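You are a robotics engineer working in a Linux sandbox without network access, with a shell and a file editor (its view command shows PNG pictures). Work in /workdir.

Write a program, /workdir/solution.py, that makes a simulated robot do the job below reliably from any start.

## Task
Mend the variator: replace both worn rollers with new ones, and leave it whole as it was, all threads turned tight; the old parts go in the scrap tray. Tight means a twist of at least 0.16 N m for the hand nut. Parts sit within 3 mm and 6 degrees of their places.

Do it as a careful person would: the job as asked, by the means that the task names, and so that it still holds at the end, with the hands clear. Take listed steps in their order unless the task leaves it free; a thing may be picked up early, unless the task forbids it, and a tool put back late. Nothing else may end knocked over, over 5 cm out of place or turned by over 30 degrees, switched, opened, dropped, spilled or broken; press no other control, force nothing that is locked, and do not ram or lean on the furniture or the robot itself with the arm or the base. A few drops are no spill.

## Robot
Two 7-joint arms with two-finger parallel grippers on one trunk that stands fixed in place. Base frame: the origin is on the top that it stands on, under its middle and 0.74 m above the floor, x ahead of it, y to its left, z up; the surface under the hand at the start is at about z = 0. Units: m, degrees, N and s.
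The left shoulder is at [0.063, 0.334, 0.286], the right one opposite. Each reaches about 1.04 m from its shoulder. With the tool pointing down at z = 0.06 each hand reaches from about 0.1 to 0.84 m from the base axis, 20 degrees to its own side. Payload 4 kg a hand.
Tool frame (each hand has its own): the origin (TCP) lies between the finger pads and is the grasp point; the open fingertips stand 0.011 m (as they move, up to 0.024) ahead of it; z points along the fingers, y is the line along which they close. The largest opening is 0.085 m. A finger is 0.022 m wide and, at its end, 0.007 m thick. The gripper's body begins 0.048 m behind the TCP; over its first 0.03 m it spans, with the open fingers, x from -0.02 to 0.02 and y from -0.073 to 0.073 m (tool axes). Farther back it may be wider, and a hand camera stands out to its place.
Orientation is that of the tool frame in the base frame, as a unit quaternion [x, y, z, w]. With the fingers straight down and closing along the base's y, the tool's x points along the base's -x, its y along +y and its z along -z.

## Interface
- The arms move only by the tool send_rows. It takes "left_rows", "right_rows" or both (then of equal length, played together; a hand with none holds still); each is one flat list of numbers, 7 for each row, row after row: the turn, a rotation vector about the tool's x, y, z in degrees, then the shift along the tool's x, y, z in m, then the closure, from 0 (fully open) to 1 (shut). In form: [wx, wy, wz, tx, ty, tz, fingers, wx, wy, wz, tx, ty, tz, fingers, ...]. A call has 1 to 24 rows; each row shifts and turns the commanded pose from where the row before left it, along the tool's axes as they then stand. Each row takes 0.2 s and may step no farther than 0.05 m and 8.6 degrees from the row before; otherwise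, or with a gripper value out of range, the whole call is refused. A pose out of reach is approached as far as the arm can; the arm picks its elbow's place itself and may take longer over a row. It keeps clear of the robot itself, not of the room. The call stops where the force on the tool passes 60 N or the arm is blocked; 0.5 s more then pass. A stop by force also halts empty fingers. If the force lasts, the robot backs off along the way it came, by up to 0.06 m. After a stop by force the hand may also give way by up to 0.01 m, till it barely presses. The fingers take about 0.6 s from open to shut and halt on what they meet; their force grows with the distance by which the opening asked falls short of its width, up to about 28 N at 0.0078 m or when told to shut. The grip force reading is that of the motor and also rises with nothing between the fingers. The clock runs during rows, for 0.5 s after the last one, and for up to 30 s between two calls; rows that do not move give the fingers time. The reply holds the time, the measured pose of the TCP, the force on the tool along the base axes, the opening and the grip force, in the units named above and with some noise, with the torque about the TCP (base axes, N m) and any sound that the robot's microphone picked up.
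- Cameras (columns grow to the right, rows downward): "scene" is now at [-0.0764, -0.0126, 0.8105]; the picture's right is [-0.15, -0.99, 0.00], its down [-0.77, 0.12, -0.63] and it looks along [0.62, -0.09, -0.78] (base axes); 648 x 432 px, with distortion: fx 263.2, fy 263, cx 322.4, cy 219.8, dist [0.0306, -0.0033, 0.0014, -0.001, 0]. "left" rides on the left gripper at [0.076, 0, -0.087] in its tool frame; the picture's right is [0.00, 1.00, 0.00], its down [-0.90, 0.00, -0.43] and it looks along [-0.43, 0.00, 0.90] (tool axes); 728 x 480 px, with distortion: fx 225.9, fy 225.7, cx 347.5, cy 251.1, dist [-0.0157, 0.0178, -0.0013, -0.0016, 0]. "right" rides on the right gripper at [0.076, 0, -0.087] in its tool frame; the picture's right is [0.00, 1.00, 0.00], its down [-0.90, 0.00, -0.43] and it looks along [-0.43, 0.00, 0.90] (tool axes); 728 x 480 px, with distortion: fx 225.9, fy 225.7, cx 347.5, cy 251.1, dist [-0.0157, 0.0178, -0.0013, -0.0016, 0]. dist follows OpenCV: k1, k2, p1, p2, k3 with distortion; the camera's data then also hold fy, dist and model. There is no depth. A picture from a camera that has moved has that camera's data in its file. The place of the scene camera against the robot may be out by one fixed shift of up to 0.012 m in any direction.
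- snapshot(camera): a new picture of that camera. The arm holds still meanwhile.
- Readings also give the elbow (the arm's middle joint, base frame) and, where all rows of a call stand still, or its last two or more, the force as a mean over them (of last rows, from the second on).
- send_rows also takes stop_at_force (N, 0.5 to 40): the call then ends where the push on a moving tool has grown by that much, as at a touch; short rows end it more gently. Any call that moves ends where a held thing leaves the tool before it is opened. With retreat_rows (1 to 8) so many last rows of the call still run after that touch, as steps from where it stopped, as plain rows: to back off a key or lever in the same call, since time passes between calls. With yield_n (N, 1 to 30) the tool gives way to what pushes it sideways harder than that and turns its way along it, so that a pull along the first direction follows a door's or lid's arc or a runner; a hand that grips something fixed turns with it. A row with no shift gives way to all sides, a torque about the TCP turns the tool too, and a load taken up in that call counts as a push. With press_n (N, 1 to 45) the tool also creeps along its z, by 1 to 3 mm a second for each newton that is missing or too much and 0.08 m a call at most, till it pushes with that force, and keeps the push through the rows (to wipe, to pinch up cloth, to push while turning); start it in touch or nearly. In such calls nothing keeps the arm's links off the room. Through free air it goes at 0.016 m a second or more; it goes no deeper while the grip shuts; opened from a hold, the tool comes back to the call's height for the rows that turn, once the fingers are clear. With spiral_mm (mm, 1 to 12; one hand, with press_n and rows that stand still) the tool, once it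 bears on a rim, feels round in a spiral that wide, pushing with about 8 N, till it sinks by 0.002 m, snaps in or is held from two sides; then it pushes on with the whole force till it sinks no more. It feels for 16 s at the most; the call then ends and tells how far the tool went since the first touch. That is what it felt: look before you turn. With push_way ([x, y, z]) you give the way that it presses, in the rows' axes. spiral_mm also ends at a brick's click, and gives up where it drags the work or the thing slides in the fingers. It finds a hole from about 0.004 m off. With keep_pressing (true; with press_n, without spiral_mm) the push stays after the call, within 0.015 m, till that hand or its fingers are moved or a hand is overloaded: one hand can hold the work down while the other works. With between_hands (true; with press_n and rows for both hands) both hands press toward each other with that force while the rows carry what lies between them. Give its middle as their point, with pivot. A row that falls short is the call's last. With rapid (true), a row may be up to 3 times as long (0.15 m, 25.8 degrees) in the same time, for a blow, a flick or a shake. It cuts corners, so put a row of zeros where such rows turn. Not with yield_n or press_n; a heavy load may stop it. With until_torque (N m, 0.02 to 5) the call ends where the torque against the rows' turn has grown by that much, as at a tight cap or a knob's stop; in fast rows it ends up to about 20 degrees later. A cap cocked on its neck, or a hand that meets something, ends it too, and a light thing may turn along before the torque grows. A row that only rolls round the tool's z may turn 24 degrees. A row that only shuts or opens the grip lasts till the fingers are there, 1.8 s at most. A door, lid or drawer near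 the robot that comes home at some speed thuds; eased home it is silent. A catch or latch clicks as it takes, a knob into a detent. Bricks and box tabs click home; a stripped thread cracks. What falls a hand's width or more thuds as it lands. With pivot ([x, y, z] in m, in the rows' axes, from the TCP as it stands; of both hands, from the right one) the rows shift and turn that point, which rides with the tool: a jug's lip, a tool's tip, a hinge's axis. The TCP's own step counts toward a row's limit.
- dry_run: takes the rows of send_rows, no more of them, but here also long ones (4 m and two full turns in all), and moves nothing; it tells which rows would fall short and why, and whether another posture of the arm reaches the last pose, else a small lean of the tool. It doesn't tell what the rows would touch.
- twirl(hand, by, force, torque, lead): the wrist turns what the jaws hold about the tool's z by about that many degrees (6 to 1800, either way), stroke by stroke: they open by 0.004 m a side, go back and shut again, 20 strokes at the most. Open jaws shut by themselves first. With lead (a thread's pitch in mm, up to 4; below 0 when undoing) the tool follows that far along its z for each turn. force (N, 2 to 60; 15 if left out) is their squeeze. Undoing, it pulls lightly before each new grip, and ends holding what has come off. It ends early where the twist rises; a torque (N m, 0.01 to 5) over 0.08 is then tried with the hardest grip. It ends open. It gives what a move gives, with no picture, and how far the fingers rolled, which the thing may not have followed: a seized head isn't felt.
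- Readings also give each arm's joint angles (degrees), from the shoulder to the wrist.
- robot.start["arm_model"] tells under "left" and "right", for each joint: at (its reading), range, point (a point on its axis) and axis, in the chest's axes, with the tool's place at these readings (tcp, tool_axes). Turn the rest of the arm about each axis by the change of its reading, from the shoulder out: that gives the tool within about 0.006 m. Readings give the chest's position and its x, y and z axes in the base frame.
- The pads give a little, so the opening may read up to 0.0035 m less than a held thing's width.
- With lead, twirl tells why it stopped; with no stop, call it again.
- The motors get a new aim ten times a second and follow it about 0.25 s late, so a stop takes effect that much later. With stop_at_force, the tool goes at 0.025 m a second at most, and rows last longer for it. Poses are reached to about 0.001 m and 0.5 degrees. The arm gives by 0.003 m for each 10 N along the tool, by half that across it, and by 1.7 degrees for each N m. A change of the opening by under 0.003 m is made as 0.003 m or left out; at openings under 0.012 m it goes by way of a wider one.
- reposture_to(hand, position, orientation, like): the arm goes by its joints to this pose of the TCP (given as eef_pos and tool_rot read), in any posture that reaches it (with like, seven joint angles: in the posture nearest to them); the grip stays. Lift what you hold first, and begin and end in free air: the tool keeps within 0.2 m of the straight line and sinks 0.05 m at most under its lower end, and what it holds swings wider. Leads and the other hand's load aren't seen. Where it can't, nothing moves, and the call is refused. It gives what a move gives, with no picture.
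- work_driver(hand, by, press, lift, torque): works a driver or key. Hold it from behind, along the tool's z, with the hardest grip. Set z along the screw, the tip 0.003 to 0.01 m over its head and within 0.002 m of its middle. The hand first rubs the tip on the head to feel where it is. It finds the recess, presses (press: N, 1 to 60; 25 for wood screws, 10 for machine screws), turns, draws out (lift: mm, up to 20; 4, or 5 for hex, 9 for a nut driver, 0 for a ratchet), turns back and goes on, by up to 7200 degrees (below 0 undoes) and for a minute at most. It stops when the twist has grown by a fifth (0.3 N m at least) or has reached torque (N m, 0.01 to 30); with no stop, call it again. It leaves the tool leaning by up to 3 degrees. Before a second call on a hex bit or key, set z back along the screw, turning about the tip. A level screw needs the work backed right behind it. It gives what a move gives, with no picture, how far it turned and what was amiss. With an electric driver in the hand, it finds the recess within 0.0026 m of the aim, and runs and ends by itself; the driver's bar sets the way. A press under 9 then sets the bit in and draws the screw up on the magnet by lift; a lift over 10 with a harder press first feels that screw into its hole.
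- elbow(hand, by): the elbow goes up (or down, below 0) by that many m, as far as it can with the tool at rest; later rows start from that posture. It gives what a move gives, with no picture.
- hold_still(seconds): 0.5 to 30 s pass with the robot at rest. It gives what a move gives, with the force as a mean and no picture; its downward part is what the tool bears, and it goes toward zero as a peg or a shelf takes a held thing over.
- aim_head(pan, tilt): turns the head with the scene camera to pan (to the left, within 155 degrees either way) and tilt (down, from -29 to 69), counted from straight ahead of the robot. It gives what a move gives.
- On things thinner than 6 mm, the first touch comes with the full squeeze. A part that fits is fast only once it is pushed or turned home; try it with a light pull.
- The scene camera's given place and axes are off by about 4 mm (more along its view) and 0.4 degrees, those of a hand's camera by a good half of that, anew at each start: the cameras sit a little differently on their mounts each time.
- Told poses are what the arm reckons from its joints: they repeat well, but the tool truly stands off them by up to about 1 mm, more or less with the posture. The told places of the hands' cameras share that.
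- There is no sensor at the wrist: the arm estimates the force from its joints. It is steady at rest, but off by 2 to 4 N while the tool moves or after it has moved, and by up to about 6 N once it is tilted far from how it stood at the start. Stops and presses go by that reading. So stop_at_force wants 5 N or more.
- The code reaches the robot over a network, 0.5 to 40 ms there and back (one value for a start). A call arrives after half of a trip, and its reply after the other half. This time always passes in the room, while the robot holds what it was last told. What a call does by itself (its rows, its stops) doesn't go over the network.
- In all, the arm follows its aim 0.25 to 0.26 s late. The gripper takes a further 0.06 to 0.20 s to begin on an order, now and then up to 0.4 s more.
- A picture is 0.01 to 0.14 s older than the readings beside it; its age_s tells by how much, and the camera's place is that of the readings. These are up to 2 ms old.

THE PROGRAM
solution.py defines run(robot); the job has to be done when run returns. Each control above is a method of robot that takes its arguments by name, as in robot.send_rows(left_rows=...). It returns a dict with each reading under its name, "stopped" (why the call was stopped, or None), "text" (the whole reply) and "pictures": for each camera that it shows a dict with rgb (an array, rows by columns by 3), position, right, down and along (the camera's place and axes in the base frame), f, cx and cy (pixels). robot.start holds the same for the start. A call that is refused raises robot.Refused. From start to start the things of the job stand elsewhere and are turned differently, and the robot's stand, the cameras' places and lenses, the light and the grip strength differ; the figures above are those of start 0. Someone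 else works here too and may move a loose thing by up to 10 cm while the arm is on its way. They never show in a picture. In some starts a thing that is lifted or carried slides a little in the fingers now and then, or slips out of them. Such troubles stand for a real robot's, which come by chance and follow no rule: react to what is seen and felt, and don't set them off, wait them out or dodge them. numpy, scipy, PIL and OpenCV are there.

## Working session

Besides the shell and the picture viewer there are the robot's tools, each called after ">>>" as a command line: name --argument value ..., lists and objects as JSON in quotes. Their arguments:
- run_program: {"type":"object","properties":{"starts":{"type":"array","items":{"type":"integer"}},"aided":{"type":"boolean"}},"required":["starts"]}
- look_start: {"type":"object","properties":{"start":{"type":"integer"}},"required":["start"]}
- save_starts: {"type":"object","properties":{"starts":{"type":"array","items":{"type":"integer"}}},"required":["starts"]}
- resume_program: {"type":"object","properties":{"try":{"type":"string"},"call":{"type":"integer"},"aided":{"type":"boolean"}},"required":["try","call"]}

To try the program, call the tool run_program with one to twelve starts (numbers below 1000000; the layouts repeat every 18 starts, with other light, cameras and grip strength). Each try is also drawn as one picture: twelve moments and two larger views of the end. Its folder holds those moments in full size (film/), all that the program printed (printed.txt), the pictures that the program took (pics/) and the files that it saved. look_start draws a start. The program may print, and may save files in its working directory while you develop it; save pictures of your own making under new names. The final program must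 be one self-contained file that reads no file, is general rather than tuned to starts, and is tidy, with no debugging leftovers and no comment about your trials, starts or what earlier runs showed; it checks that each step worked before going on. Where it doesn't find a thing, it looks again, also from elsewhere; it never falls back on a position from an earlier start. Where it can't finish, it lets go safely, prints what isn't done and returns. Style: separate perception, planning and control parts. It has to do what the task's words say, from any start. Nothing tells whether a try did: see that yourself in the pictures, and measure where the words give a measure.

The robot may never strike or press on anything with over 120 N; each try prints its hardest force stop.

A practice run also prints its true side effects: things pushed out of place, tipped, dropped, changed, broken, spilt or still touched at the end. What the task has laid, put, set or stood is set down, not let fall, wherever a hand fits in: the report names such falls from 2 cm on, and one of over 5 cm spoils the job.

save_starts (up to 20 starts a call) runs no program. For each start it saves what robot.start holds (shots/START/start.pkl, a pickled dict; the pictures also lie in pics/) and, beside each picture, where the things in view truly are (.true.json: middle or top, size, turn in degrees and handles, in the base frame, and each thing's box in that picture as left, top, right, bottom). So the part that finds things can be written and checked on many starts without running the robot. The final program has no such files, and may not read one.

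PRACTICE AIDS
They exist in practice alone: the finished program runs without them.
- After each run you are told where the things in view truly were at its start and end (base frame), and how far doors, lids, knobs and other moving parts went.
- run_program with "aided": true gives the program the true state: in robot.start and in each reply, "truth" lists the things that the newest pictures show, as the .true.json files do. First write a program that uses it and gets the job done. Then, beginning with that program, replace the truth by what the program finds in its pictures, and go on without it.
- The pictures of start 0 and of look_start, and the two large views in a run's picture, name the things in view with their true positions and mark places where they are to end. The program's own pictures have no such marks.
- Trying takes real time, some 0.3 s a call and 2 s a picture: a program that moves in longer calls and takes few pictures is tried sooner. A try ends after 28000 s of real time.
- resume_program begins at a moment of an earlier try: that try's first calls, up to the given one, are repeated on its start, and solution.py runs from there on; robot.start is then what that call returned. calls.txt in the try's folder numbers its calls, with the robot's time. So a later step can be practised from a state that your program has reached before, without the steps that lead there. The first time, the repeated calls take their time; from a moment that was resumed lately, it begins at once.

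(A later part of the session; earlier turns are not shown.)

```bash
cd /workdir && wc -l src/* && cat src/d_plan.py
```

```text
   221 src/a_model.py
   245 src/b_view.py
   361 src/c_find.py
   477 src/d_plan.py
   159 src/e_arm.py
   696 src/f_job.py
  2159 total


# ======================================================================================
# Planning
# ======================================================================================

HOVER = 0.045               # a grip is looked at from this much above
ROLLER_OPENING = 0.032
RELAY = 100                 # cost of a grip after which the part has to be set down and taken anew
LEANS = (0, 7, -7, 14, -14, 27, -27, 38, -38)
TIPPING_LEAN = -27          # taken so, a part can be tipped over by leaning the other way
FINGER_HALF = 0.011
EASY, PASSING, STRAINED = (20, 150), (20, 175), (9, 168)    # the wrist's least bend and most roll


class Bench:
    """What is known of where things are."""

    def __init__(self, board, centre):
        self.board, self.centre = board, centre
        self.stack = [PULLEY, PLATE, COVER, WASHER, NUT]    # what sits on the spindle, bottom first
        self.nut_base = NUT.seat                            # how high the nut is on its thread
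        self.inverted = None                                # the nut, while it is taken to be upside down
        self.pulley = centre                                # the pulley's middle; it has some play
        self.posts = None                                   # bearing of one of its guide posts
        self.channels = []                                  # (bearing, kind of roller or None)
        self.strays = []                                    # (kind, pose) of rollers elsewhere in the pulley
        self.loose = []                                     # (part, pose) of what lies about
        self.tray = None
        self.misses = []                                    # tool poses at which a grip has failed
        self.grid = Grid(board.pose.p, BOARD.half.max() + 0.2, 0.002)
        cells = self.grid.points(0)
        out = board.toward_leaflet(cells)
        self.far = (out > 0.005) | (board.beyond(cells) > 0.15)
        lip_and_leaflet = np.where(out > -0.022, np.clip(3 * out, 0.022, 0.28), 0.0)
        self.bare = np.maximum(np.where(board.beyond(cells) < 0, BOARD_Z, 0.0), lip_and_leaflet).astype(np.float32)

    def seated(self, part):
        """The pose that a part has on the spindle."""
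        return upright(at(self.centre, self.nut_base if part is NUT else part.seat))

    def rollers_in_place(self):
        return [(part, channel_pose(self.pulley, angle)) for angle, part in self.channels if part is not None]

    def roller_at(self, angle):
        """The kind of roller last seen in the channel of about this bearing, or None."""
        return next((part for other, part in self.channels if abs(wrap(other - angle)) < 15), None)

    def known(self, part):
        """Poses of the loose parts of a kind, but for those that are scrapped."""
        return [pose for other, pose in self.loose if other is part and not (part is WORN_ROLLER and self.in_tray(pose.p))]

    def forget(self, part, near):
        self.loose = [(other, pose) for other, pose in self.loose
                      if other is not part or (part in ROLLERS and apart(pose.p, near) > 0.017)]

    def note(self, part, pose):
        self.forget(part, pose.p)
        self.loose.append((part, pose))

    def in_tray(self, point):
        return self.tray is not None and TRAY.beyond(self.tray.inverse()(point)) < 0

    def scrap(self):
        return [pose for part, pose in self.loose if part is WORN_ROLLER and self.in_tray(pose.p)]

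    def move_tray(self, tray, scrap, hidden):
        """Note the tray's pose and the scrap in it. Where some of that may be hidden, the known scrap goes along."""
        if hidden and len(scrap) < len(self.scrap()):
            scrap = [Pose(pose.p + tray.p - self.tray.p, pose.R) for pose in self.scrap()]
        self.loose = [(part, pose) for part, pose in self.loose if not self.in_tray(pose.p)]
        self.loose += [(WORN_ROLLER, pose) for pose in scrap]
        self.tray = tray

    def misses_like(self, tool, degrees):
        """How many grips have failed at about this place and yaw."""
        return sum(apart(tool.p, miss.p) < 0.015 and abs(wrap(tool.yaw - miss.yaw, 180)) < degrees for miss in self.misses)

    def ground(self, part):
        """A height map of what a loose part can lie on; out of sight where it is not to be sought."""
        ground = self.relief(part, 0.0)
        ground.heights[self.far] = 1.0
        if part in ROLLERS:
            ground.add_disc(self.centre, COVER.radius, 1.0)
        if part is WORN_ROLLER and self.tray is not None:
            ground.add_box(self.tray, TRAY.half, 1.0)
        return ground

    def relief(self, without=None, margin=0.003):
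        """A height map, widened by a margin, of everything but the loose things of this kind or with this pose."""
        relief = Relief(self.grid, self.bare.copy(), margin)
        relief.add_box(upright(at(self.centre, 0), self.board.pose.spin), [STAND_HALF] * 2, STAND_TOP)
        for part in self.stack:
            if part is PULLEY:
                self.add_pulley(relief)
            else:
                relief.add_part(part, self.seated(part))
        if self.tray is not None:
            relief.add_box(self.tray, TRAY.half, self.tray.p[2] + TRAY_FLOOR)
            relief.add_box(self.tray, TRAY.half, self.tray.p[2] + TRAY.height, wall=0.003)
        for part, pose in self.strays:
            relief.add_disc(pose.p, part.radius, POST_Z)
        for part, pose in self.loose:
            if pose is not without and part is not without:
                relief.add_part(part, pose)
        return relief

    def pulley_relief(self):
        """A fine height map of the open pulley alone, filled up to the top of its walls."""
        grid = Grid(self.pulley, 0.08, 0.0005)
        relief = Relief(grid, np.zeros((grid.count, grid.count), np.float32), 0.0003)
        relief.add_disc(self.pulley, COVER.radius, WALL_Z)
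        self.add_pulley(relief)
        return relief

    def add_pulley(self, relief):
        relief.add_disc(self.centre, 0.009, SPINDLE_TOP)
        relief.add_disc(self.pulley, COVER.radius, ROLLER_Z - NEW_ROLLER.radius if self.channels else WALL_Z)
        relief.add_disc(self.pulley, COVER.radius, PULLEY.seat + PULLEY.rim, wall=0.005)
        relief.add_disc(self.pulley, 0.026, WALL_Z)
        relief.add_disc(self.pulley, 0.013, PULLEY.seat + PULLEY.height)
        for angle, _ in self.channels:
            relief.add_box(upright(at(self.pulley, 0) + 0.046 * heading(angle), angle), [0.022, WALL_SIDE + 0.001], WALL_Z)
        for angle in () if self.posts is None else self.posts + np.arange(0, 360, 120):
            relief.add_box(upright(at(self.pulley, 0) + POST_CIRCLE * heading(angle), angle), [0.007, 0.002], POST_Z)
        for (part, pose), step in itertools.product(self.rollers_in_place(), np.radians(np.arange(15, 91, 15))):
            half = [part.width / 2 + 0.0005, part.radius * math.sin(step)]
            relief.add_box(upright(pose.p, bearing(pose.axis)), half, ROLLER_Z + part.radius * math.cos(step - 0.15))


class Relief:
    """A height map."""

    def __init__(self, grid, heights, margin):
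        self.grid, self.heights, self.margin = grid, heights, margin

    def add(self, z, outline, wall):
        """Raise the map to z inside an outline, or only along it if the thickness of a wall is given."""
        layer = np.zeros_like(self.heights)
        cv2.fillPoly(layer, [outline(self.margin)] + ([outline(-wall - self.margin)] if wall else []), float(z))
        np.maximum(self.heights, layer, out=self.heights)

    def add_disc(self, middle, radius, z, wall=None):
        def outline(grow):
            return self.grid.index(at(middle, 0) + revolve((radius + grow, 0), count=40))

        self.add(z, outline, wall)

    def add_box(self, pose, half, z, wall=None):
        def outline(grow):
            x, y = np.array(half) + grow
            return self.grid.index(pose([(x, y, 0), (-x, y, 0), (-x, -y, 0), (x, -y, 0)]))

        self.add(z, outline, wall)

    def add_part(self, part, pose):
        top = pose(part.outline)[:, 2].max()
        if part in ROLLERS:
            self.add_disc(pose.p, 0.0135, top)
        else:
            self.add_disc(pose((0, 0, part.middle)), part.radius, top + (0.012 if part is PLATE else 0.0))
            self.add_disc(pose.p, part.width / 2, pose.p[2] + part.height)

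    def under(self, points):
        index = self.grid.index(points).clip(0, self.grid.count - 1)
        return self.heights[index[..., 1], index[..., 0]]

    def clearance(self, points):
        return float((points[:, 2] - self.under(points)).min())


@functools.lru_cache(32)
def hand_points(gap):
    """Points all over the hand and the wrist, in the tool frame."""
    points = []
    for block in hand_blocks(gap) + ARM_BLOCKS:
        near, far = np.array(block)
        spacing = 0.013 if block in ARM_BLOCKS else 0.003 if near[4] == tip_reach(gap) else 0.006
        for share in np.linspace(0, 1, 2 + int(abs(near[4] - far[4]) / spacing)):
            x0, x1, y0, y1, z = near + share * (far - near)
            x, y = np.meshgrid(np.linspace(x0, x1, 2 + int(abs(x1 - x0) / spacing)),
                               np.linspace(y0, y1, 2 + int(abs(y1 - y0) / spacing)))
            keep = np.ones(x.shape, bool)
            keep[1:-1, 1:-1] = share == 0
            points.append(np.c_[x[keep], y[keep], np.full(keep.sum(), z)])
    return np.vstack(points)


def body_points(part):
    """Points on the underside and rim of a part, in its own frame."""
    if part in ROLLERS:
        return part.outline
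    return np.vstack([part.outline] + [revolve((r, 0), count=60) for r in np.arange(part.radius, 0, -0.008)])


class Reach:
    """Which tool poses the arm takes with its elbow up and its joints well within their range."""

    def __init__(self, model, chest):
        joints = np.array(model['point']) + chest
        self.shoulder = at(joints[0], joints[1][2])
        self.upper = np.linalg.norm(joints[3] - joints[1])
        self.fore = np.linalg.norm(joints[5] - joints[3])
        self.hand = np.linalg.norm(np.array(model['tcp']) + chest - joints[5])

    def middle_yaw(self, point):
        """The yaw at which the last joint is in the middle of its range."""
        return bearing(point - self.shoulder) - 180

    def tool(self, p, yaw, lean=0.0):
        middle = self.middle_yaw(p)
        return Tool(p, middle + wrap(yaw - middle), lean)

    def allows(self, tool, limits=EASY):
        (least_bend, most_roll), axes = limits, tool.pose.R
        wrist = tool.p - self.hand * axes[:, 2] - self.shoulder
        span = np.linalg.norm(wrist)
        if not 0.265 < span < self.upper + self.fore - 0.018:
            return False
        slope = math.asin(wrist[2] / span) - math.acos((self.fore ** 2 + span ** 2 - self.upper ** 2) / (2 * self.fore * span))
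        forearm = math.cos(slope) * heading(bearing(wrist)) + math.sin(slope) * UP
        if not least_bend < math.degrees(math.acos(np.clip(forearm @ axes[:, 2], -1, 1))) < 108:
            return False
        hinge = np.cross(forearm, axes[:, 2])
        hinge /= np.linalg.norm(hinge)
        roll = math.degrees(math.acos(np.clip(-hinge @ axes[:, 1], -1, 1)))
        return hinge @ heading(bearing(wrist) + 90) > 0.35 and roll < most_roll

    def gate(self, tool):
        """An upright pose close by that is easy to reach."""
        wrist = tool.p - self.hand * tool.pose.axis - self.shoulder
        span = np.clip(math.hypot(*wrist[:2]), 0.33, 0.60)
        return Tool(at(self.shoulder + span * heading(bearing(tool.p - self.shoulder)), tool.p[2]), tool.yaw)


def plan_route(reach, relief, body, start, goal):
    """Way points from start to goal: up, across clear of everything, and down."""
    for stops in ([start, goal], [start, reach.gate(start), reach.gate(goal), goal]):
        samples = [a.toward(b, share) for a, b in zip(stops, stops[1:])
                   for share in np.linspace(0, 1, 3 + int(apart(a.p, b.p) / 0.012 + abs(a.yaw - b.yaw) / 12))]
        cruise = max(tool.p[2] + 0.012 - relief.clearance(tool.pose(body)) for tool in samples)
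        if all(reach.allows(tool.at_height(max(tool.p[2], cruise)), PASSING) for tool in samples[1:-1]):
            break
    return [tool.at_height(max(tool.p[2], cruise)) for tool in stops] + [goal]


@dataclass
class Grip:
    tool: Tool
    opening: float
    cost: float
    hover: float = HOVER    # from how much higher it is looked at


def usable(reach, relief, body, tool, least, limits=EASY):
    return (reach.allows(tool, limits) and reach.allows(tool.raised(HOVER), limits)
            and relief.clearance(tool.pose(body)) >= least)


def flat_grips(part, pose, yaw):
    """Ways to take a round part from over its face: (cost, yaw, lean, width, place of the fingertips)."""
    axis, first, leans = UP, yaw, LEANS
    if pose.tilt > 5:
        axis, first, leans = pose.axis, bearing(pose.axis), LEANS + (pose.tilt, -pose.tilt)
    for way, lean, shift in itertools.product(first + np.arange(0, 360, 15), leans, (0, 0.007, -0.007)):
        sideways, closing, ahead = tool_axes(way, lean).T
        askew = math.degrees(math.acos(min(1.0, -axis @ ahead)))
        slant = (FINGER_HALF * abs(axis @ sideways) - shift * (axis @ sideways)
                 + (part.width / 2 + 0.007) * abs(axis @ closing))
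        height = max(part.grip - tip_reach(part.width), 0.001) + slant
        if height < part.height - 0.0025 and askew < 50:
            cost = RELAY * (askew > 2) + askew + 30 * (shift != 0)
            yield cost, way, lean, part.width, pose.p + height * axis + shift * sideways


def rolling_grips(part, pose, yaw):
    """Likewise for a roller, or for the nut on its side or upside down.

    A roller that lies is best taken by its faces. What has to be tipped over is taken by its
    sides, with the hand leaning. In a tight place a roller is taken askew, by its top only, or
    with the fingers' edges.
    """
    across = NUT.width if part is NUT else 2 * part.radius
    stands, first = pose.tilt < 45, bearing(pose.axis) if pose.tilt > 10 else yaw
    to_tip = part is NUT or (part is NEW_ROLLER and pose.tilt < 15)
    for way, lean in itertools.product(first + np.arange(0, 360, 15), LEANS):
        sideways, closing, ahead = tool_axes(way, lean).T
        facing = min(1.0, abs(pose.axis @ closing))
        width = part.width * facing + across * math.sqrt(1 - facing ** 2)
        if facing < 0.15:
            cost = RELAY * (1 + (lean != TIPPING_LEAN)) if to_tip else RELAY + abs(lean)
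            width, depths = across, (0.003, -0.005) if stands else (0.005,)
        elif part is NUT:
            continue
        elif facing > 0.98:
            cost, width, depths = abs(lean), part.width, (0.002, -0.003)
        else:
            cost, depths = 3 * RELAY + abs(lean), (0.004,)
        shifts = (0, 0.006, -0.006) + (() if stands or cost >= 3 * RELAY else (0.012, -0.012))
        for depth, shift in itertools.product(depths, shifts):
            extra = 40 * (depth < 0) + 30 * (shift != 0) + RELAY * (abs(shift) > 0.01)
            yield cost + extra, way, lean, width, pose((0, 0, part.middle)) + depth * ahead + shift * sideways


def plan_grip(bench, reach, part, pose, yaw):
    """The best grip on a loose part, with about this yaw if it can be and unlike those that failed; or None."""
    rolls = part in ROLLERS or part is bench.inverted or (part is NUT and pose.tilt > 45)
    ways = []
    for cost, way, lean, width, tips in (rolling_grips if rolls else flat_grips)(part, pose, yaw):
        tool = reach.tool(tips - tip_reach(width) * tool_axes(way, lean)[:, 2], way, lean)
        ways.append((cost + 1.5 * RELAY * bench.misses_like(tool, 25) + abs(tool.yaw - yaw) / 20, tool, width))
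    ways.sort(key=lambda way: way[0])
    for margin, play, limits in ((0.003, 0.014, EASY), (0.001, 0.008, EASY), (0.001, 0.008, STRAINED)):
        relief = bench.relief(pose, margin)
        for cost, tool, width in ways:
            if usable(reach, relief, hand_points(round(width + play, 3)), tool, 0.0005 if rolls else -0.002, limits):
                return Grip(tool, width + play, cost, HOVER + 0.06 * (part.large and pose.tilt > 20))
    return None


def plan_groping(bench, reach, pose, yaw):
    """The deepest grip on a roller astray in the pulley, or None. Leaning fingers get a corner into a narrow place."""
    relief, body, grips = bench.pulley_relief(), hand_points(ROLLER_OPENING), []
    for way, lean, shift in itertools.product(range(0, 360, 10), LEANS + (45, -45), np.linspace(-0.009, 0.009, 7)):
        sideways, closing, ahead = tool_axes(way, lean).T
        tool = reach.tool(at(pose.p, WALL_Z) + shift * sideways - tip_reach(ROLLER_OPENING) * ahead, way, lean)
        above = 0.001 - relief.clearance(tool.pose(body))
        cost = (10000 * above + 2000 * abs(shift) + 15 * (1 - abs(pose.axis @ closing)) + abs(lean) / 4
                + 25 * bench.misses_like(tool, 8) + abs(tool.yaw - yaw) / 40)
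        if above < 0.014:
            grips.append(Grip(tool.raised(above), ROLLER_OPENING, cost))
    grips.sort(key=lambda grip: grip.cost)
    return next((grip for grip in grips if usable(reach, relief, body, grip.tool, 0, STRAINED)), None)


def by_faces(in_hand):
    return abs(in_hand.axis[1]) > 0.9


def tipped(in_hand):
    """By how many degrees the tool has to lean for a held part's axis to be vertical."""
    return wrap(math.degrees(math.atan2(in_hand.axis[0], -in_hand.axis[2])), 180)


def held_well(part, in_hand):
    """Whether a part can go into the variator as it is held."""
    if part in ROLLERS:
        return by_faces(in_hand) and abs(in_hand.p[0]) < 0.009
    return abs(tipped(in_hand)) < {NUT: 4, WASHER: 12}.get(part, 30)


def resting_lean(in_hand, on_side, lean):
    """The lean that lays a held part on its side, or else flat; the present one if there is none."""
    if by_faces(in_hand):
        return 0.0
    wanted = wrap(tipped(in_hand) + 90 * on_side, 180)
    return min(wanted, 50.0) if -42 < wanted < 72 else lean


def free_places(bench, relief, radius, cost, overhang=0.0):
    """Places on the board, cheapest first, with nothing but bare board within a radius."""
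    taken = relief.heights > BOARD_Z + 1e-4
    rails = bench.grid.index(bench.board.rails)
    taken[rails[:, 1], rails[:, 0]] = True
    room = cv2.distanceTransform((~taken).astype(np.uint8), cv2.DIST_L2, 5) * bench.grid.cell
    places = bench.grid.points(BOARD_Z)[::3, ::3][room[::3, ::3] > radius]
    places = places[bench.board.beyond(places) < overhang - radius]
    return places[np.argsort(cost(places))]


def plan_parking(bench, reach, part, in_hand, yaw):
    """Where to set a round part down, so that those still to come find room too; or None."""
    def cost(places):
        from_variator = np.linalg.norm(places[:, :2] - bench.centre, axis=1)
        return np.abs(from_variator - 0.175) + 0.35 * np.linalg.norm(places[:, :2] - reach.shoulder[:2], axis=1)

    def berth(other):
        return other.radius + (room / 4 if other in (COVER, PLATE) else room)

    @functools.cache
    def tool_at(other, place):
        tools = (reach.tool(at(place, BOARD_Z + other.grip), yaw + change) for change in (0, -45, 45, -90, 90))
        return next((tool for tool in tools if usable(reach, relief, bodies[other], tool.raised(0.003), 0)), None)

    def arrange(options):
        (first, places), *rest = options
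        for place in places:
            left = [(other, p[np.linalg.norm(p - place, axis=1) > berth(first) + berth(other)]) for other, p in rest]
            if all(len(p) for _, p in left) and tool_at(first, tuple(place)) is not None:
                others = arrange(left) if left else {}
                if others is not None:
                    return {first: tool_at(first, tuple(place)), **others}
        return None

    to_come = [other for other in (COVER, PLATE, NUT, WASHER) if other is part or other in bench.stack]
    bodies = {other: hand_points(other.width + 0.014) for other in to_come}
    for room, overhang, parts in ((0.024, 0, to_come), (0.016, 0.3, to_come), (0.008, 0.4, to_come), (0.004, 0.5, [part])):
        relief = bench.relief()
        for other, pose in bench.loose:
            if other in ROLLERS:
                relief.add_disc(pose.p, 0.015 + room, pose.p[2] + other.radius)
        tool_at.cache_clear()
        options = [(other, free_places(bench, relief, berth(other), cost, overhang * other.radius)) for other in parts]
        plan = arrange([(other, places[[any(reach.allows(reach.tool(at(p, BOARD_Z + other.grip), yaw + a)) for a in (0, -90))
                                        for p in places]]) for other, places in options])
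        if plan is not None:
            return resting_tool(reach, part, in_hand, at(plan[part].p, BOARD_Z), plan[part].yaw, tipped(in_hand))
    return None


def resting_tool(reach, part, in_hand, place, yaw, lean):
    """The tool pose at which a held part just rests on a place."""
    tool = reach.tool(place, yaw, lean)
    held = tool.pose * in_hand
    lowest = held(body_points(part))[:, 2].min()
    return Tool(place + place - at(held((0, 0, part.middle)), lowest), tool.yaw, lean)


def plan_relay(bench, reach, part, in_hand, now):
    """Where and how to set a part down so that it can be taken better; or None.

    The nut is turned over by way of its side: it is tipped twice with the same yaw.
    """
    def next_grips(tool):
        rest = come_to_rest(part, tool.pose * in_hand, BOARD_Z)
        p = rest((0, 0, part.middle)) + 0.024 * UP
        if part is NUT and rest.tilt > 45:
            return [reach.tool(p, tool.yaw, TIPPING_LEAN)]
        return [reach.tool(p, (bearing(rest.axis) + 90 if rest.tilt > 45 else now.yaw) + half) for half in (0, 180)]

    relief, body = bench.relief(), hand_points(part.width + 0.018)
    lean = resting_lean(in_hand, part in ROLLERS or part is bench.inverted, now.lean)
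    for room in (0.03, 0.014):
        places = free_places(bench, relief, part.radius + room, lambda p: np.linalg.norm(p[:, :2] - now.p[:2], axis=1))
        places = [place for place in places[:2400:13] if apart(place, bench.centre) > 0.14]
        for place, change in itertools.product(places, sorted(range(-180, 180, 30), key=abs)):
            tool = resting_tool(reach, part, in_hand, place, now.yaw + change, lean)
            if (usable(reach, relief, body, tool.raised(0.003), 0)
                    and any(usable(reach, relief, body, grip, 0) for grip in next_grips(tool))):
                return tool
    return None


def come_to_rest(part, pose, level):
    """The pose that a part settles in when it is let go on a level."""
    middle = pose((0, 0, part.middle))
    if pose.tilt > 45:
        return lying(at(middle, level + part.radius) - part.middle * heading(bearing(pose.axis)), bearing(pose.axis))
    return upright(at(middle, level + (part.width / 2 if part in ROLLERS else 0.0)), pose.spin)


def plan_scrapping(bench, reach, part, in_hand):
    """Where to set a roller down in the tray, or None."""
    relief, body = bench.relief(margin=0.005), hand_points(ROLLER_OPENING)
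    floor = bench.tray.p[2] + TRAY_FLOOR
    spots = [bench.tray((x, y, 0)) for x in (-0.024, -0.012, 0, 0.012, 0.024) for y in (-0.018, 0, 0.018)]
    spots.sort(key=lambda spot: apart(spot, bench.tray.p) if bench.scrap() else -apart(spot, reach.shoulder))
    outward = reach.middle_yaw(bench.tray.p)
    yaws = sorted((bench.tray.spin + a for a in range(0, 360, 15)), key=lambda a: abs(wrap(a - outward)) + 2 * abs(wrap(a - bench.tray.spin, 90)))
    for above in (0.001, 0.008, 0.016):
        for lean in (0, 15, 25, 35, 45):
            for yaw, spot in itertools.product(yaws[:5], spots):
                tool = resting_tool(reach, part, in_hand, at(spot, floor), yaw, lean)
                load = np.vstack([body, in_hand(part.outline)])
                if usable(reach, relief, load, tool.raised(above), 0):
                    return tool.raised(above - 0.001)
    return None


def plan_view(reach, point, height, yaw):
    """A tool pose that puts the camera straight over a point, or else has it look there at a slant."""
    for lean, change in itertools.product((0, 15, 30), sorted(range(-180, 180, 20), key=abs)):
        sight = tool_axes(yaw + change, lean) @ [CAMERA_AHEAD, 0, height - CAMERA_ABOVE]
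        tool = reach.tool(at(point, 0) - sight, yaw + change, lean)
        if reach.allows(tool):
            return tool
    return reach.gate(reach.tool(at(point, height - CAMERA_ABOVE), reach.middle_yaw(at(point, 0))))
```

```bash
cd /workdir && cat src/f_job.py
```

```text
# ======================================================================================
# The job
# ======================================================================================

WORK_YAW = -90.0            # the large parts come off and go on with the camera to the left
STROKE = 320.0              # the wrist's turn for one grip on the nut
NUT_OPENING = 0.047
TIGHT = 0.22                # N m that have to be felt; the task asks for 0.16
OVER_SPINDLE = 0.205        # height from which the hand looks at what sits on the spindle
WORN_COUNT = 2
LEFT_REST = Tool(np.array([0.73, 0.15, 0.57]), 0.0, -60.0)     # high up, out of the right arm's way


class Repair:
    """The steps of the job. Each looks before it acts, checks what it did, and tries again if need be."""

    def __init__(self, robot):
        self.robot = robot
        self.arm = Arm(robot, 'right')
        self.reach = self.arm.reach
        self.mount, self.gain = np.zeros(6), np.ones(3)
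        self.bench = None

    def steps(self):
        return [('find the variator', self.survey),
                ('undo the hand nut', lambda: self.take_off(NUT)),
                ('take the washer off', lambda: self.take_off(WASHER)),
                ('take the dust cover off', lambda: self.take_off(COVER)),
                ('take the ramp plate off', lambda: self.take_off(PLATE)),
                ('put the worn rollers in the scrap tray', self.scrap_worn_rollers),
                ('fit the new rollers', self.fit_new_rollers),
                ('put the ramp plate on', lambda: self.put_on(PLATE)),
                ('put the dust cover on', lambda: self.put_on(COVER)),
                ('put the washer on', lambda: self.put_on(WASHER)),
                ('screw the hand nut tight', lambda: self.put_on(NUT)),
                ('check the whole', self.inspect)]

    # ---- looking and moving --------------------------------------------------------------

    def look(self):
        """A view from the hand. A held part is measured in it, since it may have slid, and then left out."""
        arm = self.arm
        view = View(self.robot.snapshot(camera='right')['pictures']['right'], arm.gap, arm.pose, self.mount, self.gain)
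        if arm.part is not None:
            pose = fit_held(view, arm.part, arm.held)
            log('hold', arm.part.name, arm.in_hand, '->', pose and arm.pose.inverse() * pose)  # DEV
            if pose is not None:
                arm.in_hand = arm.pose.inverse() * pose
            view.hide(arm.held(arm.part.outline), 3)
        return view

    def body(self, gap=0.0):
        """Points on the hand, open by at least this gap, and on what it holds."""
        arm = self.arm
        hand = hand_points(round(max(gap, arm.gap), 3))
        return hand if arm.part is None else np.vstack([hand, arm.in_hand(body_points(arm.part))])

    def go(self, goal, gap=0.0):
        """Bring the tool to a pose, clear of everything; an empty hand sets its opening on the way."""
        arm = self.arm
        route = plan_route(self.reach, self.bench.relief(), self.body(gap), arm.aim, goal)
        if gap and arm.part is None:
            arm.closure = closure(gap)
        arm.move(route, 0.04 if arm.part is None else 0.03)

    def look_over(self, point, height, yaw=None):
        tool = plan_view(self.reach, point, height, self.arm.aim.yaw if yaw is None else yaw)
        self.go(tool.raised(max(0.0, 0.012 - self.bench.relief().clearance(tool.pose(self.body())))))
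        return self.look()

    def rise(self, by):
        self.arm.move([self.arm.aim.raised(by)], 0.015)

    def recover(self, mishap):
        """Get clear after a mishap, and leave empty fingers open."""
        print(f'Trying again: {mishap}.')
        if self.arm.part is None:
            self.arm.set_fingers(max(self.arm.gap + 0.008, ROLLER_OPENING))
        self.arm.follow([self.arm.aim.raised(0.02)], 0.01)

    def persist(self, action, tries=6):
        """Repeat an action until it tells that nothing is left to do."""
        trouble = 'it did not succeed'
        for _ in range(tries):
            try:
                if action():
                    return
            except Mishap as mishap:
                trouble = str(mishap)
                self.recover(mishap)
        raise Failure(trouble)

    # ---- finding things --------------------------------------------------------------------

    def first_sight(self):
        """Roughly where the variator is: from the first pictures, else by turning the head."""
        start = self.robot.start
        middle = self.reach.shoulder + [0.45, 0.15, 0]
        centre = find_variator([View(picture) for picture in start['pictures'].values()], middle, 0.5)
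        for pan, tilt in ((-15, 50), (-40, 50), (15, 50), (-15, 65), (-15, 35)):
            if centre is None:
                self.robot.aim_head(pan=pan, tilt=tilt)
                centre = find_variator([View(self.robot.snapshot(camera='scene')['pictures']['scene'])], middle, 0.5)
        return middle[:2] if centre is None else centre

    def survey(self):
        """Find the variator, the board, the tray and the new rollers, and calibrate the hand camera."""
        arm, centre = self.arm, self.first_sight()
        left = Arm(self.robot, 'left')
        if left.pose.p[1] < LEFT_REST.p[1] + 0.05:
            left.follow([LEFT_REST])
        arm.reposture(Tool(at(centre, 0.33), WORK_YAW))
        first = self.stroke_yaws(centre)[0]
        for shift in ((0, 0), (-0.06, 0.05), (0.05, -0.04), (-0.1, -0.05)):
            if shift != (0, 0):
                arm.move([arm.aim.at_height(0.33), Tool(at(centre + shift, 0.33), WORK_YAW)])
            views = [self.look()]
            self.gain = colour_gain(views[0], centre)
            views[0].adjust(self.mount, self.gain)
            seen = find_variator(views, centre, 0.35)
            if seen is None:
                continue
            centre = seen
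            for offset, z, yaw in (((0.03, -0.05), 0.28, -170), ((-0.04, 0.0), 0.23, -250), ((0, 0), 0.21, first)):
                arm.move([Tool(at(centre + offset, z), yaw)])
                views.append(self.look())
            found = calibrate_camera(views, centre)
            log('calibration', found)  # DEV
            if found is None:
                continue
            mount, centre = found
            for view in views:
                view.adjust(mount, self.gain)
            board = find_board(views, centre)
            if board is not None:
                self.mount, self.bench = mount, Bench(board, centre)
                self.bench.tray = find_tray(views[0], board, board.pose.p, BOARD.half.max())
                for view in views[1::-1]:
                    self.note_sightings(view, NEW_ROLLER, board.pose.p, 0.5)
                log('board', board.pose, board.leaflet, len(board.rails), 'tray', self.bench.tray, [p for _, p in self.bench.loose])  # DEV
                return
            for view in views:
                view.adjust(self.mount, self.gain)
        raise Failure('the variator and its board were not found')

    def viewpoints(self, near):
        """Views from above: of a place, then of the whole board from both sides, then of one piece after another."""
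        yield self.look_over(near, 0.30)
        board = self.bench.board.pose
        halves = sorted((board((x, 0, 0)) for x in (-0.17, 0.14)), key=lambda p: apart(p, near))
        for yaw, point in zip((WORK_YAW, WORK_YAW, WORK_YAW - 180, WORK_YAW - 180), halves + halves[::-1]):
            yield self.look_over(point - 0.08 * heading(yaw), 0.36, yaw)
        for x, y in ((-0.2, 0.08), (-0.16, -0.13), (0.0, -0.19), (0.16, -0.13), (0.2, 0.08), (0.0, 0.08)):
            yield self.look_over(board((x, y, 0)), 0.25)

    def see_variator(self, view):
        """Update the spindle's place from a view; tell whether it was seen."""
        bench = self.bench
        for part in (COVER, PULLEY) if COVER in bench.stack else (PULLEY, COVER):
            pose = find_seated(view, part, bench.centre, 0.12)
            if pose is not None:
                bench.centre = pose.p[:2] if NUT in bench.stack else find_spindle(view, pose.p)
                bench.pulley = pose.p[:2]
                log('variator', pose, bench.centre)  # DEV
                return True
        return False

    def view_variator(self):
        """A view of the variator from above, with the spindle's place brought up to date; None if it is hidden."""
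        for height in (0.29, 0.36, 0.30, 0.40):
            for _ in range(2):
                view = self.look_over(self.bench.centre, height)
                if not self.see_variator(view):
                    break
                if apart(view.camera.p, self.bench.centre) < 0.025:
                    return view
        return None

    def over_spindle(self, yaw, gap):
        """Hover over the spindle, wherever it now is. Gives the view from there, or None likewise."""
        for _ in range(3):
            self.go(Tool(at(self.bench.centre, OVER_SPINDLE), yaw), gap)
            view = self.look()
            if self.see_variator(view):
                if apart(self.arm.pose.p, self.bench.centre) < 0.004:
                    return view
            elif self.view_variator() is None:
                break
        return None

    def view_seated(self, part, yaw):
        """A view that shows a part in its place on the spindle, from a second side if need be; or None."""
        for side in (yaw, yaw + math.copysign(100, self.reach.middle_yaw(self.arm.pose.p) - yaw)):
            view = self.over_spindle(side, min(part.width + 0.014, NUT_OPENING))
            if view is None or sits_at(view, part, self.bench.seated(part)):
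                return view
        return None

    def note_sightings(self, view, part, near, half):
        """Note the loose parts of a kind within a square, and give their poses; scrapped rollers do not count."""
        bench = self.bench
        if part in ROLLERS:
            for roller, pose in bench.rollers_in_place():
                view.hide(pose(roller.outline), 3)
        poses = find_loose(view, part, bench.ground(part).under, bench.centre, near, half)
        for pose in poses:
            bench.note(part, pose)
        return poses

    def search(self, part):
        """Look for loose parts of a kind, from one place after another."""
        for view in self.viewpoints(self.arm.lost_at):
            poses = self.note_sightings(view, part, view.camera.p, 0.3)
            log('search', part.name, poses)  # DEV
            if poses:
                return poses
        raise Failure(f'no {part.name} was found')

    # ---- picking up and setting down -------------------------------------------------------

    def choose(self, part):
        """The loose part to take next, and a grip on it or None."""
        arm, bench = self.arm, self.bench
        poses = bench.known(part) or self.search(part)
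        yaw = arm.aim.yaw if part in ROLLERS or poses[0].tilt > 80 else WORK_YAW
        plans = [(pose, plan_grip(bench, self.reach, part, pose, yaw)) for pose in poses]
        return min(plans, key=lambda p: (p[1].cost // RELAY if p[1] else math.inf, apart(p[0].p, arm.pose.p)))

    def pick_up(self, part):
        """Pick a loose part up, after looking again from just above it."""
        arm, bench = self.arm, self.bench
        before = None
        for looks in range(10):
            pose, grip = self.choose(part)
            log('pick', part.name, pose, grip)  # DEV
            if grip is None:
                view = self.look_over(pose.p, pose.p[2] + 0.16 + 0.02 * looks, arm.aim.yaw + 70 * looks)
            elif looks and (self.is_above(grip) or (looks > 2 and apart(pose.p, before.p) < 0.003)):
                self.grasp(part, pose, grip)
                return
            else:
                self.go(grip.tool.raised(grip.hover), grip.opening)
                view = self.look()
            bench.forget(part, pose.p)
            for seen in self.note_sightings(view, part, pose.p, 0.13):
                if part in (COVER, PLATE):
                    seen.R = seen.R @ turn('z', pose.spin - seen.spin)
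            before = pose
        raise Failure(f'no way was found to pick the {part.name} up')

    def is_above(self, grip):
        aim, goal = self.arm.aim, grip.tool.raised(grip.hover)
        return np.linalg.norm(aim.p - goal.p) < 0.012 and abs(aim.yaw - goal.yaw) < 16 and abs(aim.lean - goal.lean) < 10

    def grasp(self, part, pose, grip, short=0.003):
        """Go down into a grip, or stop at a touch so much short of it, and take the part."""
        arm = self.arm
        if not self.is_above(grip):
            self.go(grip.tool.raised(HOVER), grip.opening)
        arm.closure = closure(grip.opening)
        arm.move([grip.tool.raised(0.022)])
        blocked = arm.feel(grip.tool) and arm.pose.p[2] > grip.tool.p[2] + short
        if blocked or not arm.take(part, pose, ROLLER_OPENING if part in ROLLERS else 0.0):
            self.bench.misses.append(grip.tool)
            raise Mishap(f'the fingers did not get hold of the {part.name}')
        self.bench.forget(part, pose.p)

    def fetch(self, part):
        """End with a loose part held the way it goes in; one that lies badly is first laid down anew."""
        arm = self.arm
        for _ in range(6):
            if arm.part is None:
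                self.pick_up(part)
            if held_well(part, arm.in_hand):
                return
            self.lay_down(plan_relay(self.bench, self.reach, part, arm.in_hand, arm.aim))
            self.bench.inverted = None
        raise Failure(f'the {part.name} could not be brought into a good grip')

    def lay_down(self, tool, level=BOARD_Z):
        """Lower the held part till it touches, near the height of this tool pose, and let go."""
        arm, part = self.arm, self.arm.part
        log('lay', part.name, tool)  # DEV
        if tool is None:
            raise Failure(f'there is no room for the {part.name}')
        self.go(tool.raised(0.02))
        if arm.feel(tool.raised(-0.002)) and arm.pose.p[2] > tool.p[2] + 0.004:
            arm.feel(tool.raised(-0.002))
        self.bench.note(part, come_to_rest(part, arm.held, level))
        arm.release(arm.gap + (0.014 if level == BOARD_Z else 0.009))
        self.rise(0.03)

    # ---- taking the variator apart -----------------------------------------------------------

    def take_off(self, part):
        def attempt():
            self.take_in_hand(part)
            self.lay_down(plan_parking(self.bench, self.reach, part, self.arm.in_hand, WORK_YAW))
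            return True

        self.persist(attempt)

    def take_in_hand(self, part):
        """End with a round part held, from the spindle or from wherever it lies; it may have fallen back."""
        bench = self.bench
        if self.arm.part is None and not bench.known(part) and (part in bench.stack or part is not NUT):
            view = self.view_seated(part, self.stroke_yaws()[0] if part is NUT else WORK_YAW)
< truncated lines 310-369 >
...ers lost the hand nut')
        return free

    def nut_comes_free(self):
        """Pull lightly at the nut."""
        start = self.arm.aim
        if not self.arm.feel(start.raised(0.004), step=0.001):
            return True
        self.arm.follow([start])
        return False

    def unscrew_nut(self):
        arm = self.arm
        for _ in range(12):
            self.regrip_nut(self.stroke_yaws()[0])
            self.turn_nut(STROKE)
            if self.bench.nut_base > SPINDLE_TOP - 0.002 and self.nut_comes_free():
                arm.hold(NUT, upright(arm.pose.p - NUT.grip * UP))
                return
        raise Failure('the hand nut does not come off')

    # ---- the rollers -----------------------------------------------------------------------

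    def read_channels(self):
        """Look into the open pulley; note each channel's bearing and what it holds, and any roller astray."""
        bench = self.bench
        view = self.view_variator()
        if view is None:
            raise Mishap('the open pulley is not seen')
        spin = pulley_spin(view, bench.pulley)
        bench.posts += wrap(spin + 30 - bench.posts, 60)
        bench.channels = [(angle, channel_content(view, bench.pulley, angle, bench.roller_at(angle)))
                          for angle in spin + 60 * np.arange(CHANNELS)]
        for part, pose in bench.rollers_in_place():
            view.hide(pose(part.outline), 3)
        bench.strays = find_strays(view, bench.pulley)
        log('channels', bench.pulley, spin, bench.posts, [p and p.name[0] for _, p in bench.channels], [(p.name, q) for p, q in bench.strays])  # DEV

    def channels_with(self, kind):
        return [angle for angle, part in self.bench.channels if part is kind]

    def channel_tool(self, angle, tips):
        """The tool pose over a channel, closing across it, with shut fingertips at this height."""
        p = at(channel_pose(self.bench.pulley, angle).p, tips + tip_reach(NEW_ROLLER.width))
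        middle = self.reach.middle_yaw(p)
        return Tool(p, middle + wrap(angle - middle, 180))

    def lift_roller(self, part, angle):
        """Take a roller out of its channel, by as much of its faces as stands over the walls."""
        arm = self.arm
        tips = WALL_Z + 0.002
        self.go(self.channel_tool(angle, 0.13), ROLLER_OPENING)
        arm.move([self.channel_tool(angle, tips + 0.012)])
        self.bench.channels = [(other, None if other == angle else kind) for other, kind in self.bench.channels]
        for _ in range(4):
            if arm.feel(self.channel_tool(angle, tips)) and arm.pose.p[2] > self.channel_tool(angle, tips + 0.004).p[2]:
                raise Mishap('the fingers came down on the pulley')
            if arm.take(part, channel_pose(self.bench.pulley, angle)):
                self.rise(0.03)
                return
            tips += 0.0015 if arm.gap > part.width else -0.0015
            arm.set_fingers(ROLLER_OPENING)
        raise Mishap(f'the fingers missed the {part.name}')

    def astray(self, kind):
        return [pose for part, pose in self.bench.strays if part is kind]

    def lift_stray(self, part):
        """Take a roller that has fallen into the pulley beside its channel, or askew into it."""
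        pose = self.astray(part)[0]
        grip = plan_groping(self.bench, self.reach, pose, self.arm.aim.yaw)
        log('pick stray', part.name, pose, grip)  # DEV
        if grip is None:
            raise Mishap(f'the {part.name} lies out of reach in the pulley')
        self.grasp(part, pose, grip, short=0.012)
        self.rise(0.03)
        self.bench.strays = [stray for stray in self.bench.strays if stray[1] is not pose]

    def see_tray(self, view):
        """Update the tray's pose and what lies in it from a view; tell whether it was seen."""
        bench = self.bench
        near = bench.board.pose.p if bench.tray is None else bench.tray.p
        tray = find_tray(view, bench.board, near, 0.4 if bench.tray is None else 0.13)
        if tray is not None:
            bench.move_tray(tray, scrap_in_tray(view, tray), hidden=self.arm.part is not None)
        log('tray', tray, [pose for _, pose in bench.loose if bench.in_tray(pose.p)])  # DEV
        return tray is not None

    def find_the_tray(self):
        near = self.bench.board.pose.p if self.bench.tray is None else self.bench.tray.p
        if not any(self.see_tray(view) for view in self.viewpoints(near)):
            raise Failure('the scrap tray was not found')

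    def scrap_held(self):
        """Lay the held roller in the scrap tray."""
        arm, bench = self.arm, self.bench
        if bench.tray is None:
            self.find_the_tray()
        for _ in range(4):
            tool = plan_scrapping(bench, self.reach, arm.part, arm.in_hand)
            if tool is not None:
                self.go(tool.raised(0.075))
                view = self.look()
            if tool is None or not self.see_tray(view):
                self.find_the_tray()
                continue
            tool = plan_scrapping(bench, self.reach, arm.part, arm.in_hand)
            if tool is not None and apart(tool.p, arm.aim.p) < 0.05:
                self.lay_down(tool, bench.tray.p[2] + TRAY_FLOOR)
                return
        raise Failure('no way was found into the scrap tray')

    def scrap_worn_rollers(self):
        """Empty the channels of worn rollers. One that is lost on its way is sought again at the end."""
        try:
            self.persist(self.scrap_one, tries=16)
        except Failure:
            if self.astray(WORN_ROLLER) or self.arm.part is not None or len(self.channels_with(None)) < WORN_COUNT:
                raise

    def scrap_one(self):
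        """Bring a worn roller into the tray, from its channel or from where it fell; tell whether none was left."""
        if self.arm.part is None:
            if PLATE not in self.bench.stack:
                self.read_channels()
            worn = self.channels_with(WORN_ROLLER)
            if self.astray(WORN_ROLLER):
                self.lift_stray(WORN_ROLLER)
            elif worn:
                self.lift_roller(WORN_ROLLER, worn[0])
            else:
                self.find_the_tray()
                if len(self.bench.scrap()) >= WORN_COUNT:
                    return True
                self.pick_up(WORN_ROLLER)
        self.scrap_held()
        return False

    def fit_new_rollers(self):
        self.persist(self.fit_one, tries=16)

    def fit_one(self):
        """Lay a new roller in an empty channel; tell whether none was left to fill."""
        arm = self.arm
        if arm.part is None:
            self.read_channels()
            if len(self.channels_with(NEW_ROLLER)) == CHANNELS:
                return True
            if self.astray(NEW_ROLLER):
                self.lift_stray(NEW_ROLLER)
        self.fetch(NEW_ROLLER)
        self.read_channels()
        if not self.channels_with(None):
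            raise Failure('no empty channel is seen')
        angle = self.channels_with(None)[0]
        tool = self.channel_tool(angle, WALL_Z + 0.0015)
        offset = (tool.pose * arm.in_hand).p - channel_pose(self.bench.pulley, angle).p - 0.0015 * heading(angle)
        tool = Tool(tool.p - at(offset, min(offset[2], 0)), tool.yaw)
        self.go(tool.raised(0.035))
        arm.move([tool.raised(0.016)])
        if arm.feel(tool) and arm.pose.p[2] > tool.p[2] + 0.004:
            raise Mishap('the new roller did not go into its channel')
        arm.release(ROLLER_OPENING)
        self.rise(0.03)
        return False

    # ---- building the variator up ----------------------------------------------------------

    def put_on(self, part):
        self.persist(lambda: self.try_putting_on(part), tries=10)

    def try_putting_on(self, part):
        arm, bench = self.arm, self.bench
        if part not in bench.stack:
            yaw = self.bring_over_spindle(part)
            if part is NUT:
                self.start_thread(yaw)
            else:
                self.lower_onto_seat(part, yaw)
            bench.stack.append(part)
        if part is NUT:
            self.screw_nut_down()
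        arm.move([arm.aim.at_height(OVER_SPINDLE)], 0.02)
        if self.view_seated(part, arm.aim.yaw) is None:
            if part is not NUT:
                bench.stack.remove(part)
            raise Mishap(f'the {part.name} is not seen in its place')
        return True

    def seating_tool(self, part, yaw, base):
        """The tool pose that holds the part level on the spindle's axis, its underside at `base`."""
        lean = tipped(self.arm.in_hand)
        tool = Tool(np.zeros(3), yaw, lean if abs(lean) > 1.5 else 0.0)
        return Tool(at(self.bench.centre, base) - (tool.pose * self.arm.in_hand).p, tool.yaw, tool.lean)

    def seating_yaw(self, part):
        """The yaw that gives the part the turn it had; the plate's shoes have to meet the posts."""
        arm = self.arm
        if part is NUT:
            return self.stroke_yaws()[1]
        change = wrap(self.bench.posts - 30 - arm.held.spin, 120) if part is PLATE else -arm.held.spin
        yaws = [self.reach.tool(at(self.bench.centre, 0), arm.aim.yaw + change + third).yaw for third in (0, 120, -120)]
        return next((yaw for yaw in yaws if self.reach.allows(self.seating_tool(part, yaw, part.seat))), yaws[0])

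    def bring_over_spindle(self, part):
        """Hold a part just over the spindle's tip, with both measured. Gives the tool's yaw.

        If the part is still held from an attempt that failed, the variator is looked at and the part taken anew.
        """
        arm, bench = self.arm, self.bench
        if arm.part is not None:
            self.see_variator(self.look_over(bench.centre + 0.035 * heading(arm.aim.yaw)[:2], 0.31))
            self.lay_aside()
        self.take_in_hand(part)
        self.go(self.seating_tool(part, self.seating_yaw(part), SPINDLE_TOP + 0.014))
        view = self.look()
        if not held_well(part, arm.in_hand):
            raise Mishap(f'the {part.name} has turned in the fingers')
        if part in (WASHER, NUT):
            self.see_variator(view)
        yaw = self.seating_yaw(part)
        arm.move([self.seating_tool(part, yaw, SPINDLE_TOP + 0.006)])
        return yaw

    def lower_onto_seat(self, part, yaw):
        arm = self.arm
        seat = self.seating_tool(part, yaw, part.seat)
        for _ in range(2):
            touched = arm.feel(seat.raised(-0.004))
            log('seat', part.name, touched, arm.pose.p - seat.p)  # DEV
            if touched and arm.pose.p[2] < seat.p[2] + 0.002:
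                arm.release(part.width + 0.014)
                return
        arm.move([seat.raised(SPINDLE_TOP + 0.012 - part.seat)], 0.01)
        raise Mishap(f'the {part.name} did not come down on its seat')

    def start_thread(self, yaw):
        """Set the nut on the spindle's tip, give it most of a turn, and feel that it holds."""
        arm = self.arm
        on_tip = self.seating_tool(NUT, yaw, SPINDLE_TOP - 0.001)
        touched = arm.feel(on_tip.raised(-0.006), step=0.002)
        log('nut touch', touched, arm.pose.p - on_tip.p)  # DEV
        if not touched:
            self.bench.inverted = NUT
            arm.move([on_tip.raised(0.012)], 0.01)
            raise Mishap('the hand nut met no thread and seems to be upside down')
        base = SPINDLE_TOP - 0.001 + arm.pose.p[2] - on_tip.p[2]
        arm.follow([self.seating_tool(NUT, yaw - a, base - THREAD_PITCH * a / 360) for a in np.linspace(0, STROKE, 24)[1:]])
        if self.nut_comes_free():
            raise Mishap('the thread did not take')
        self.bench.nut_base = SPINDLE_TOP - 0.001 - THREAD_PITCH * STROKE / 360

    def screw_nut_down(self):
        bench = self.bench
        for _ in range(14):
            self.regrip_nut(self.stroke_yaws()[1])
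            if self.turn_nut(-STROKE, until_torque=0.25) and bench.nut_base > NUT.seat:
                continue
            if all(self.tighten() for _ in range(2)):
                if bench.nut_base > NUT.seat + 0.004:
                    self.lift_off(NUT)
                    raise Mishap('the hand nut jammed on its way down')
                bench.nut_base = NUT.seat
                return
        raise Failure('the hand nut does not get tight')

    def tighten(self):
        """Turn the nut on by small steps, then open fingers likewise; tell whether its twist was enough higher."""
        def twists(gap, count):
            felt = []
            for _ in range(count):
                self.arm.roll(-8, gap, per_row=3)
                felt.append(self.arm.felt_twist())
            return felt

        end = self.stroke_yaws()[0]
        if self.arm.aim.yaw < end + 70:
            self.regrip_nut(end + 140)
        holding, idle = twists(0, 5)[-3:], twists(NUT_OPENING, 3)
        log('tighten', holding, idle)  # DEV
        return np.mean(holding) - np.mean(idle) > TIGHT

    # ---- the end ---------------------------------------------------------------------------

    def inspect(self):
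        """See that the variator is whole and the old rollers are in the tray."""
        if self.view_seated(COVER, self.arm.aim.yaw) is None:
            raise Failure('the variator does not look whole')
        self.persist(self.scrap_one)

    def lay_aside(self):
        """Set the held part down where there is room, else on whatever lies straight below."""
        arm, bench = self.arm, self.bench
        if arm.part in ROLLERS or not held_well(arm.part, arm.in_hand):
            tool = plan_relay(bench, self.reach, arm.part, arm.in_hand, arm.aim)
        else:
            tool = plan_parking(bench, self.reach, arm.part, arm.in_hand, WORK_YAW)
        self.lay_down(tool or arm.aim.raised(-bench.relief().clearance(arm.pose(self.body()))))

    def withdraw(self):
        """Set down whatever is still held, and bring the hand clear."""
        arm = self.arm
        for _ in range(3):
            try:
                if arm.part is not None:
                    self.lay_aside()
            except Mishap as mishap:
                self.recover(mishap)
        if arm.part is None and arm.closure > closure(arm.gap + 0.004):
            arm.set_fingers(arm.gap + 0.012)
        high = arm.aim.at_height(max(arm.aim.p[2], 0.25))
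        arm.follow([high if self.reach.allows(high, PASSING) else self.reach.gate(high)], 0.02)


def run(robot):
    repair = Repair(robot)
    steps = repair.steps()
    for number, (name, step) in enumerate(steps):
        if skip(repair, number):  # DEV
            continue  # DEV
        try:
            step()
        except (Failure, robot.Refused) as trouble:
            repair.withdraw()
            print(f'Could not {name}: {trouble}. Not done:', '; '.join(name for name, _ in steps[number:]) + '.')
            return
    repair.withdraw()
    print('The variator is mended.')
```

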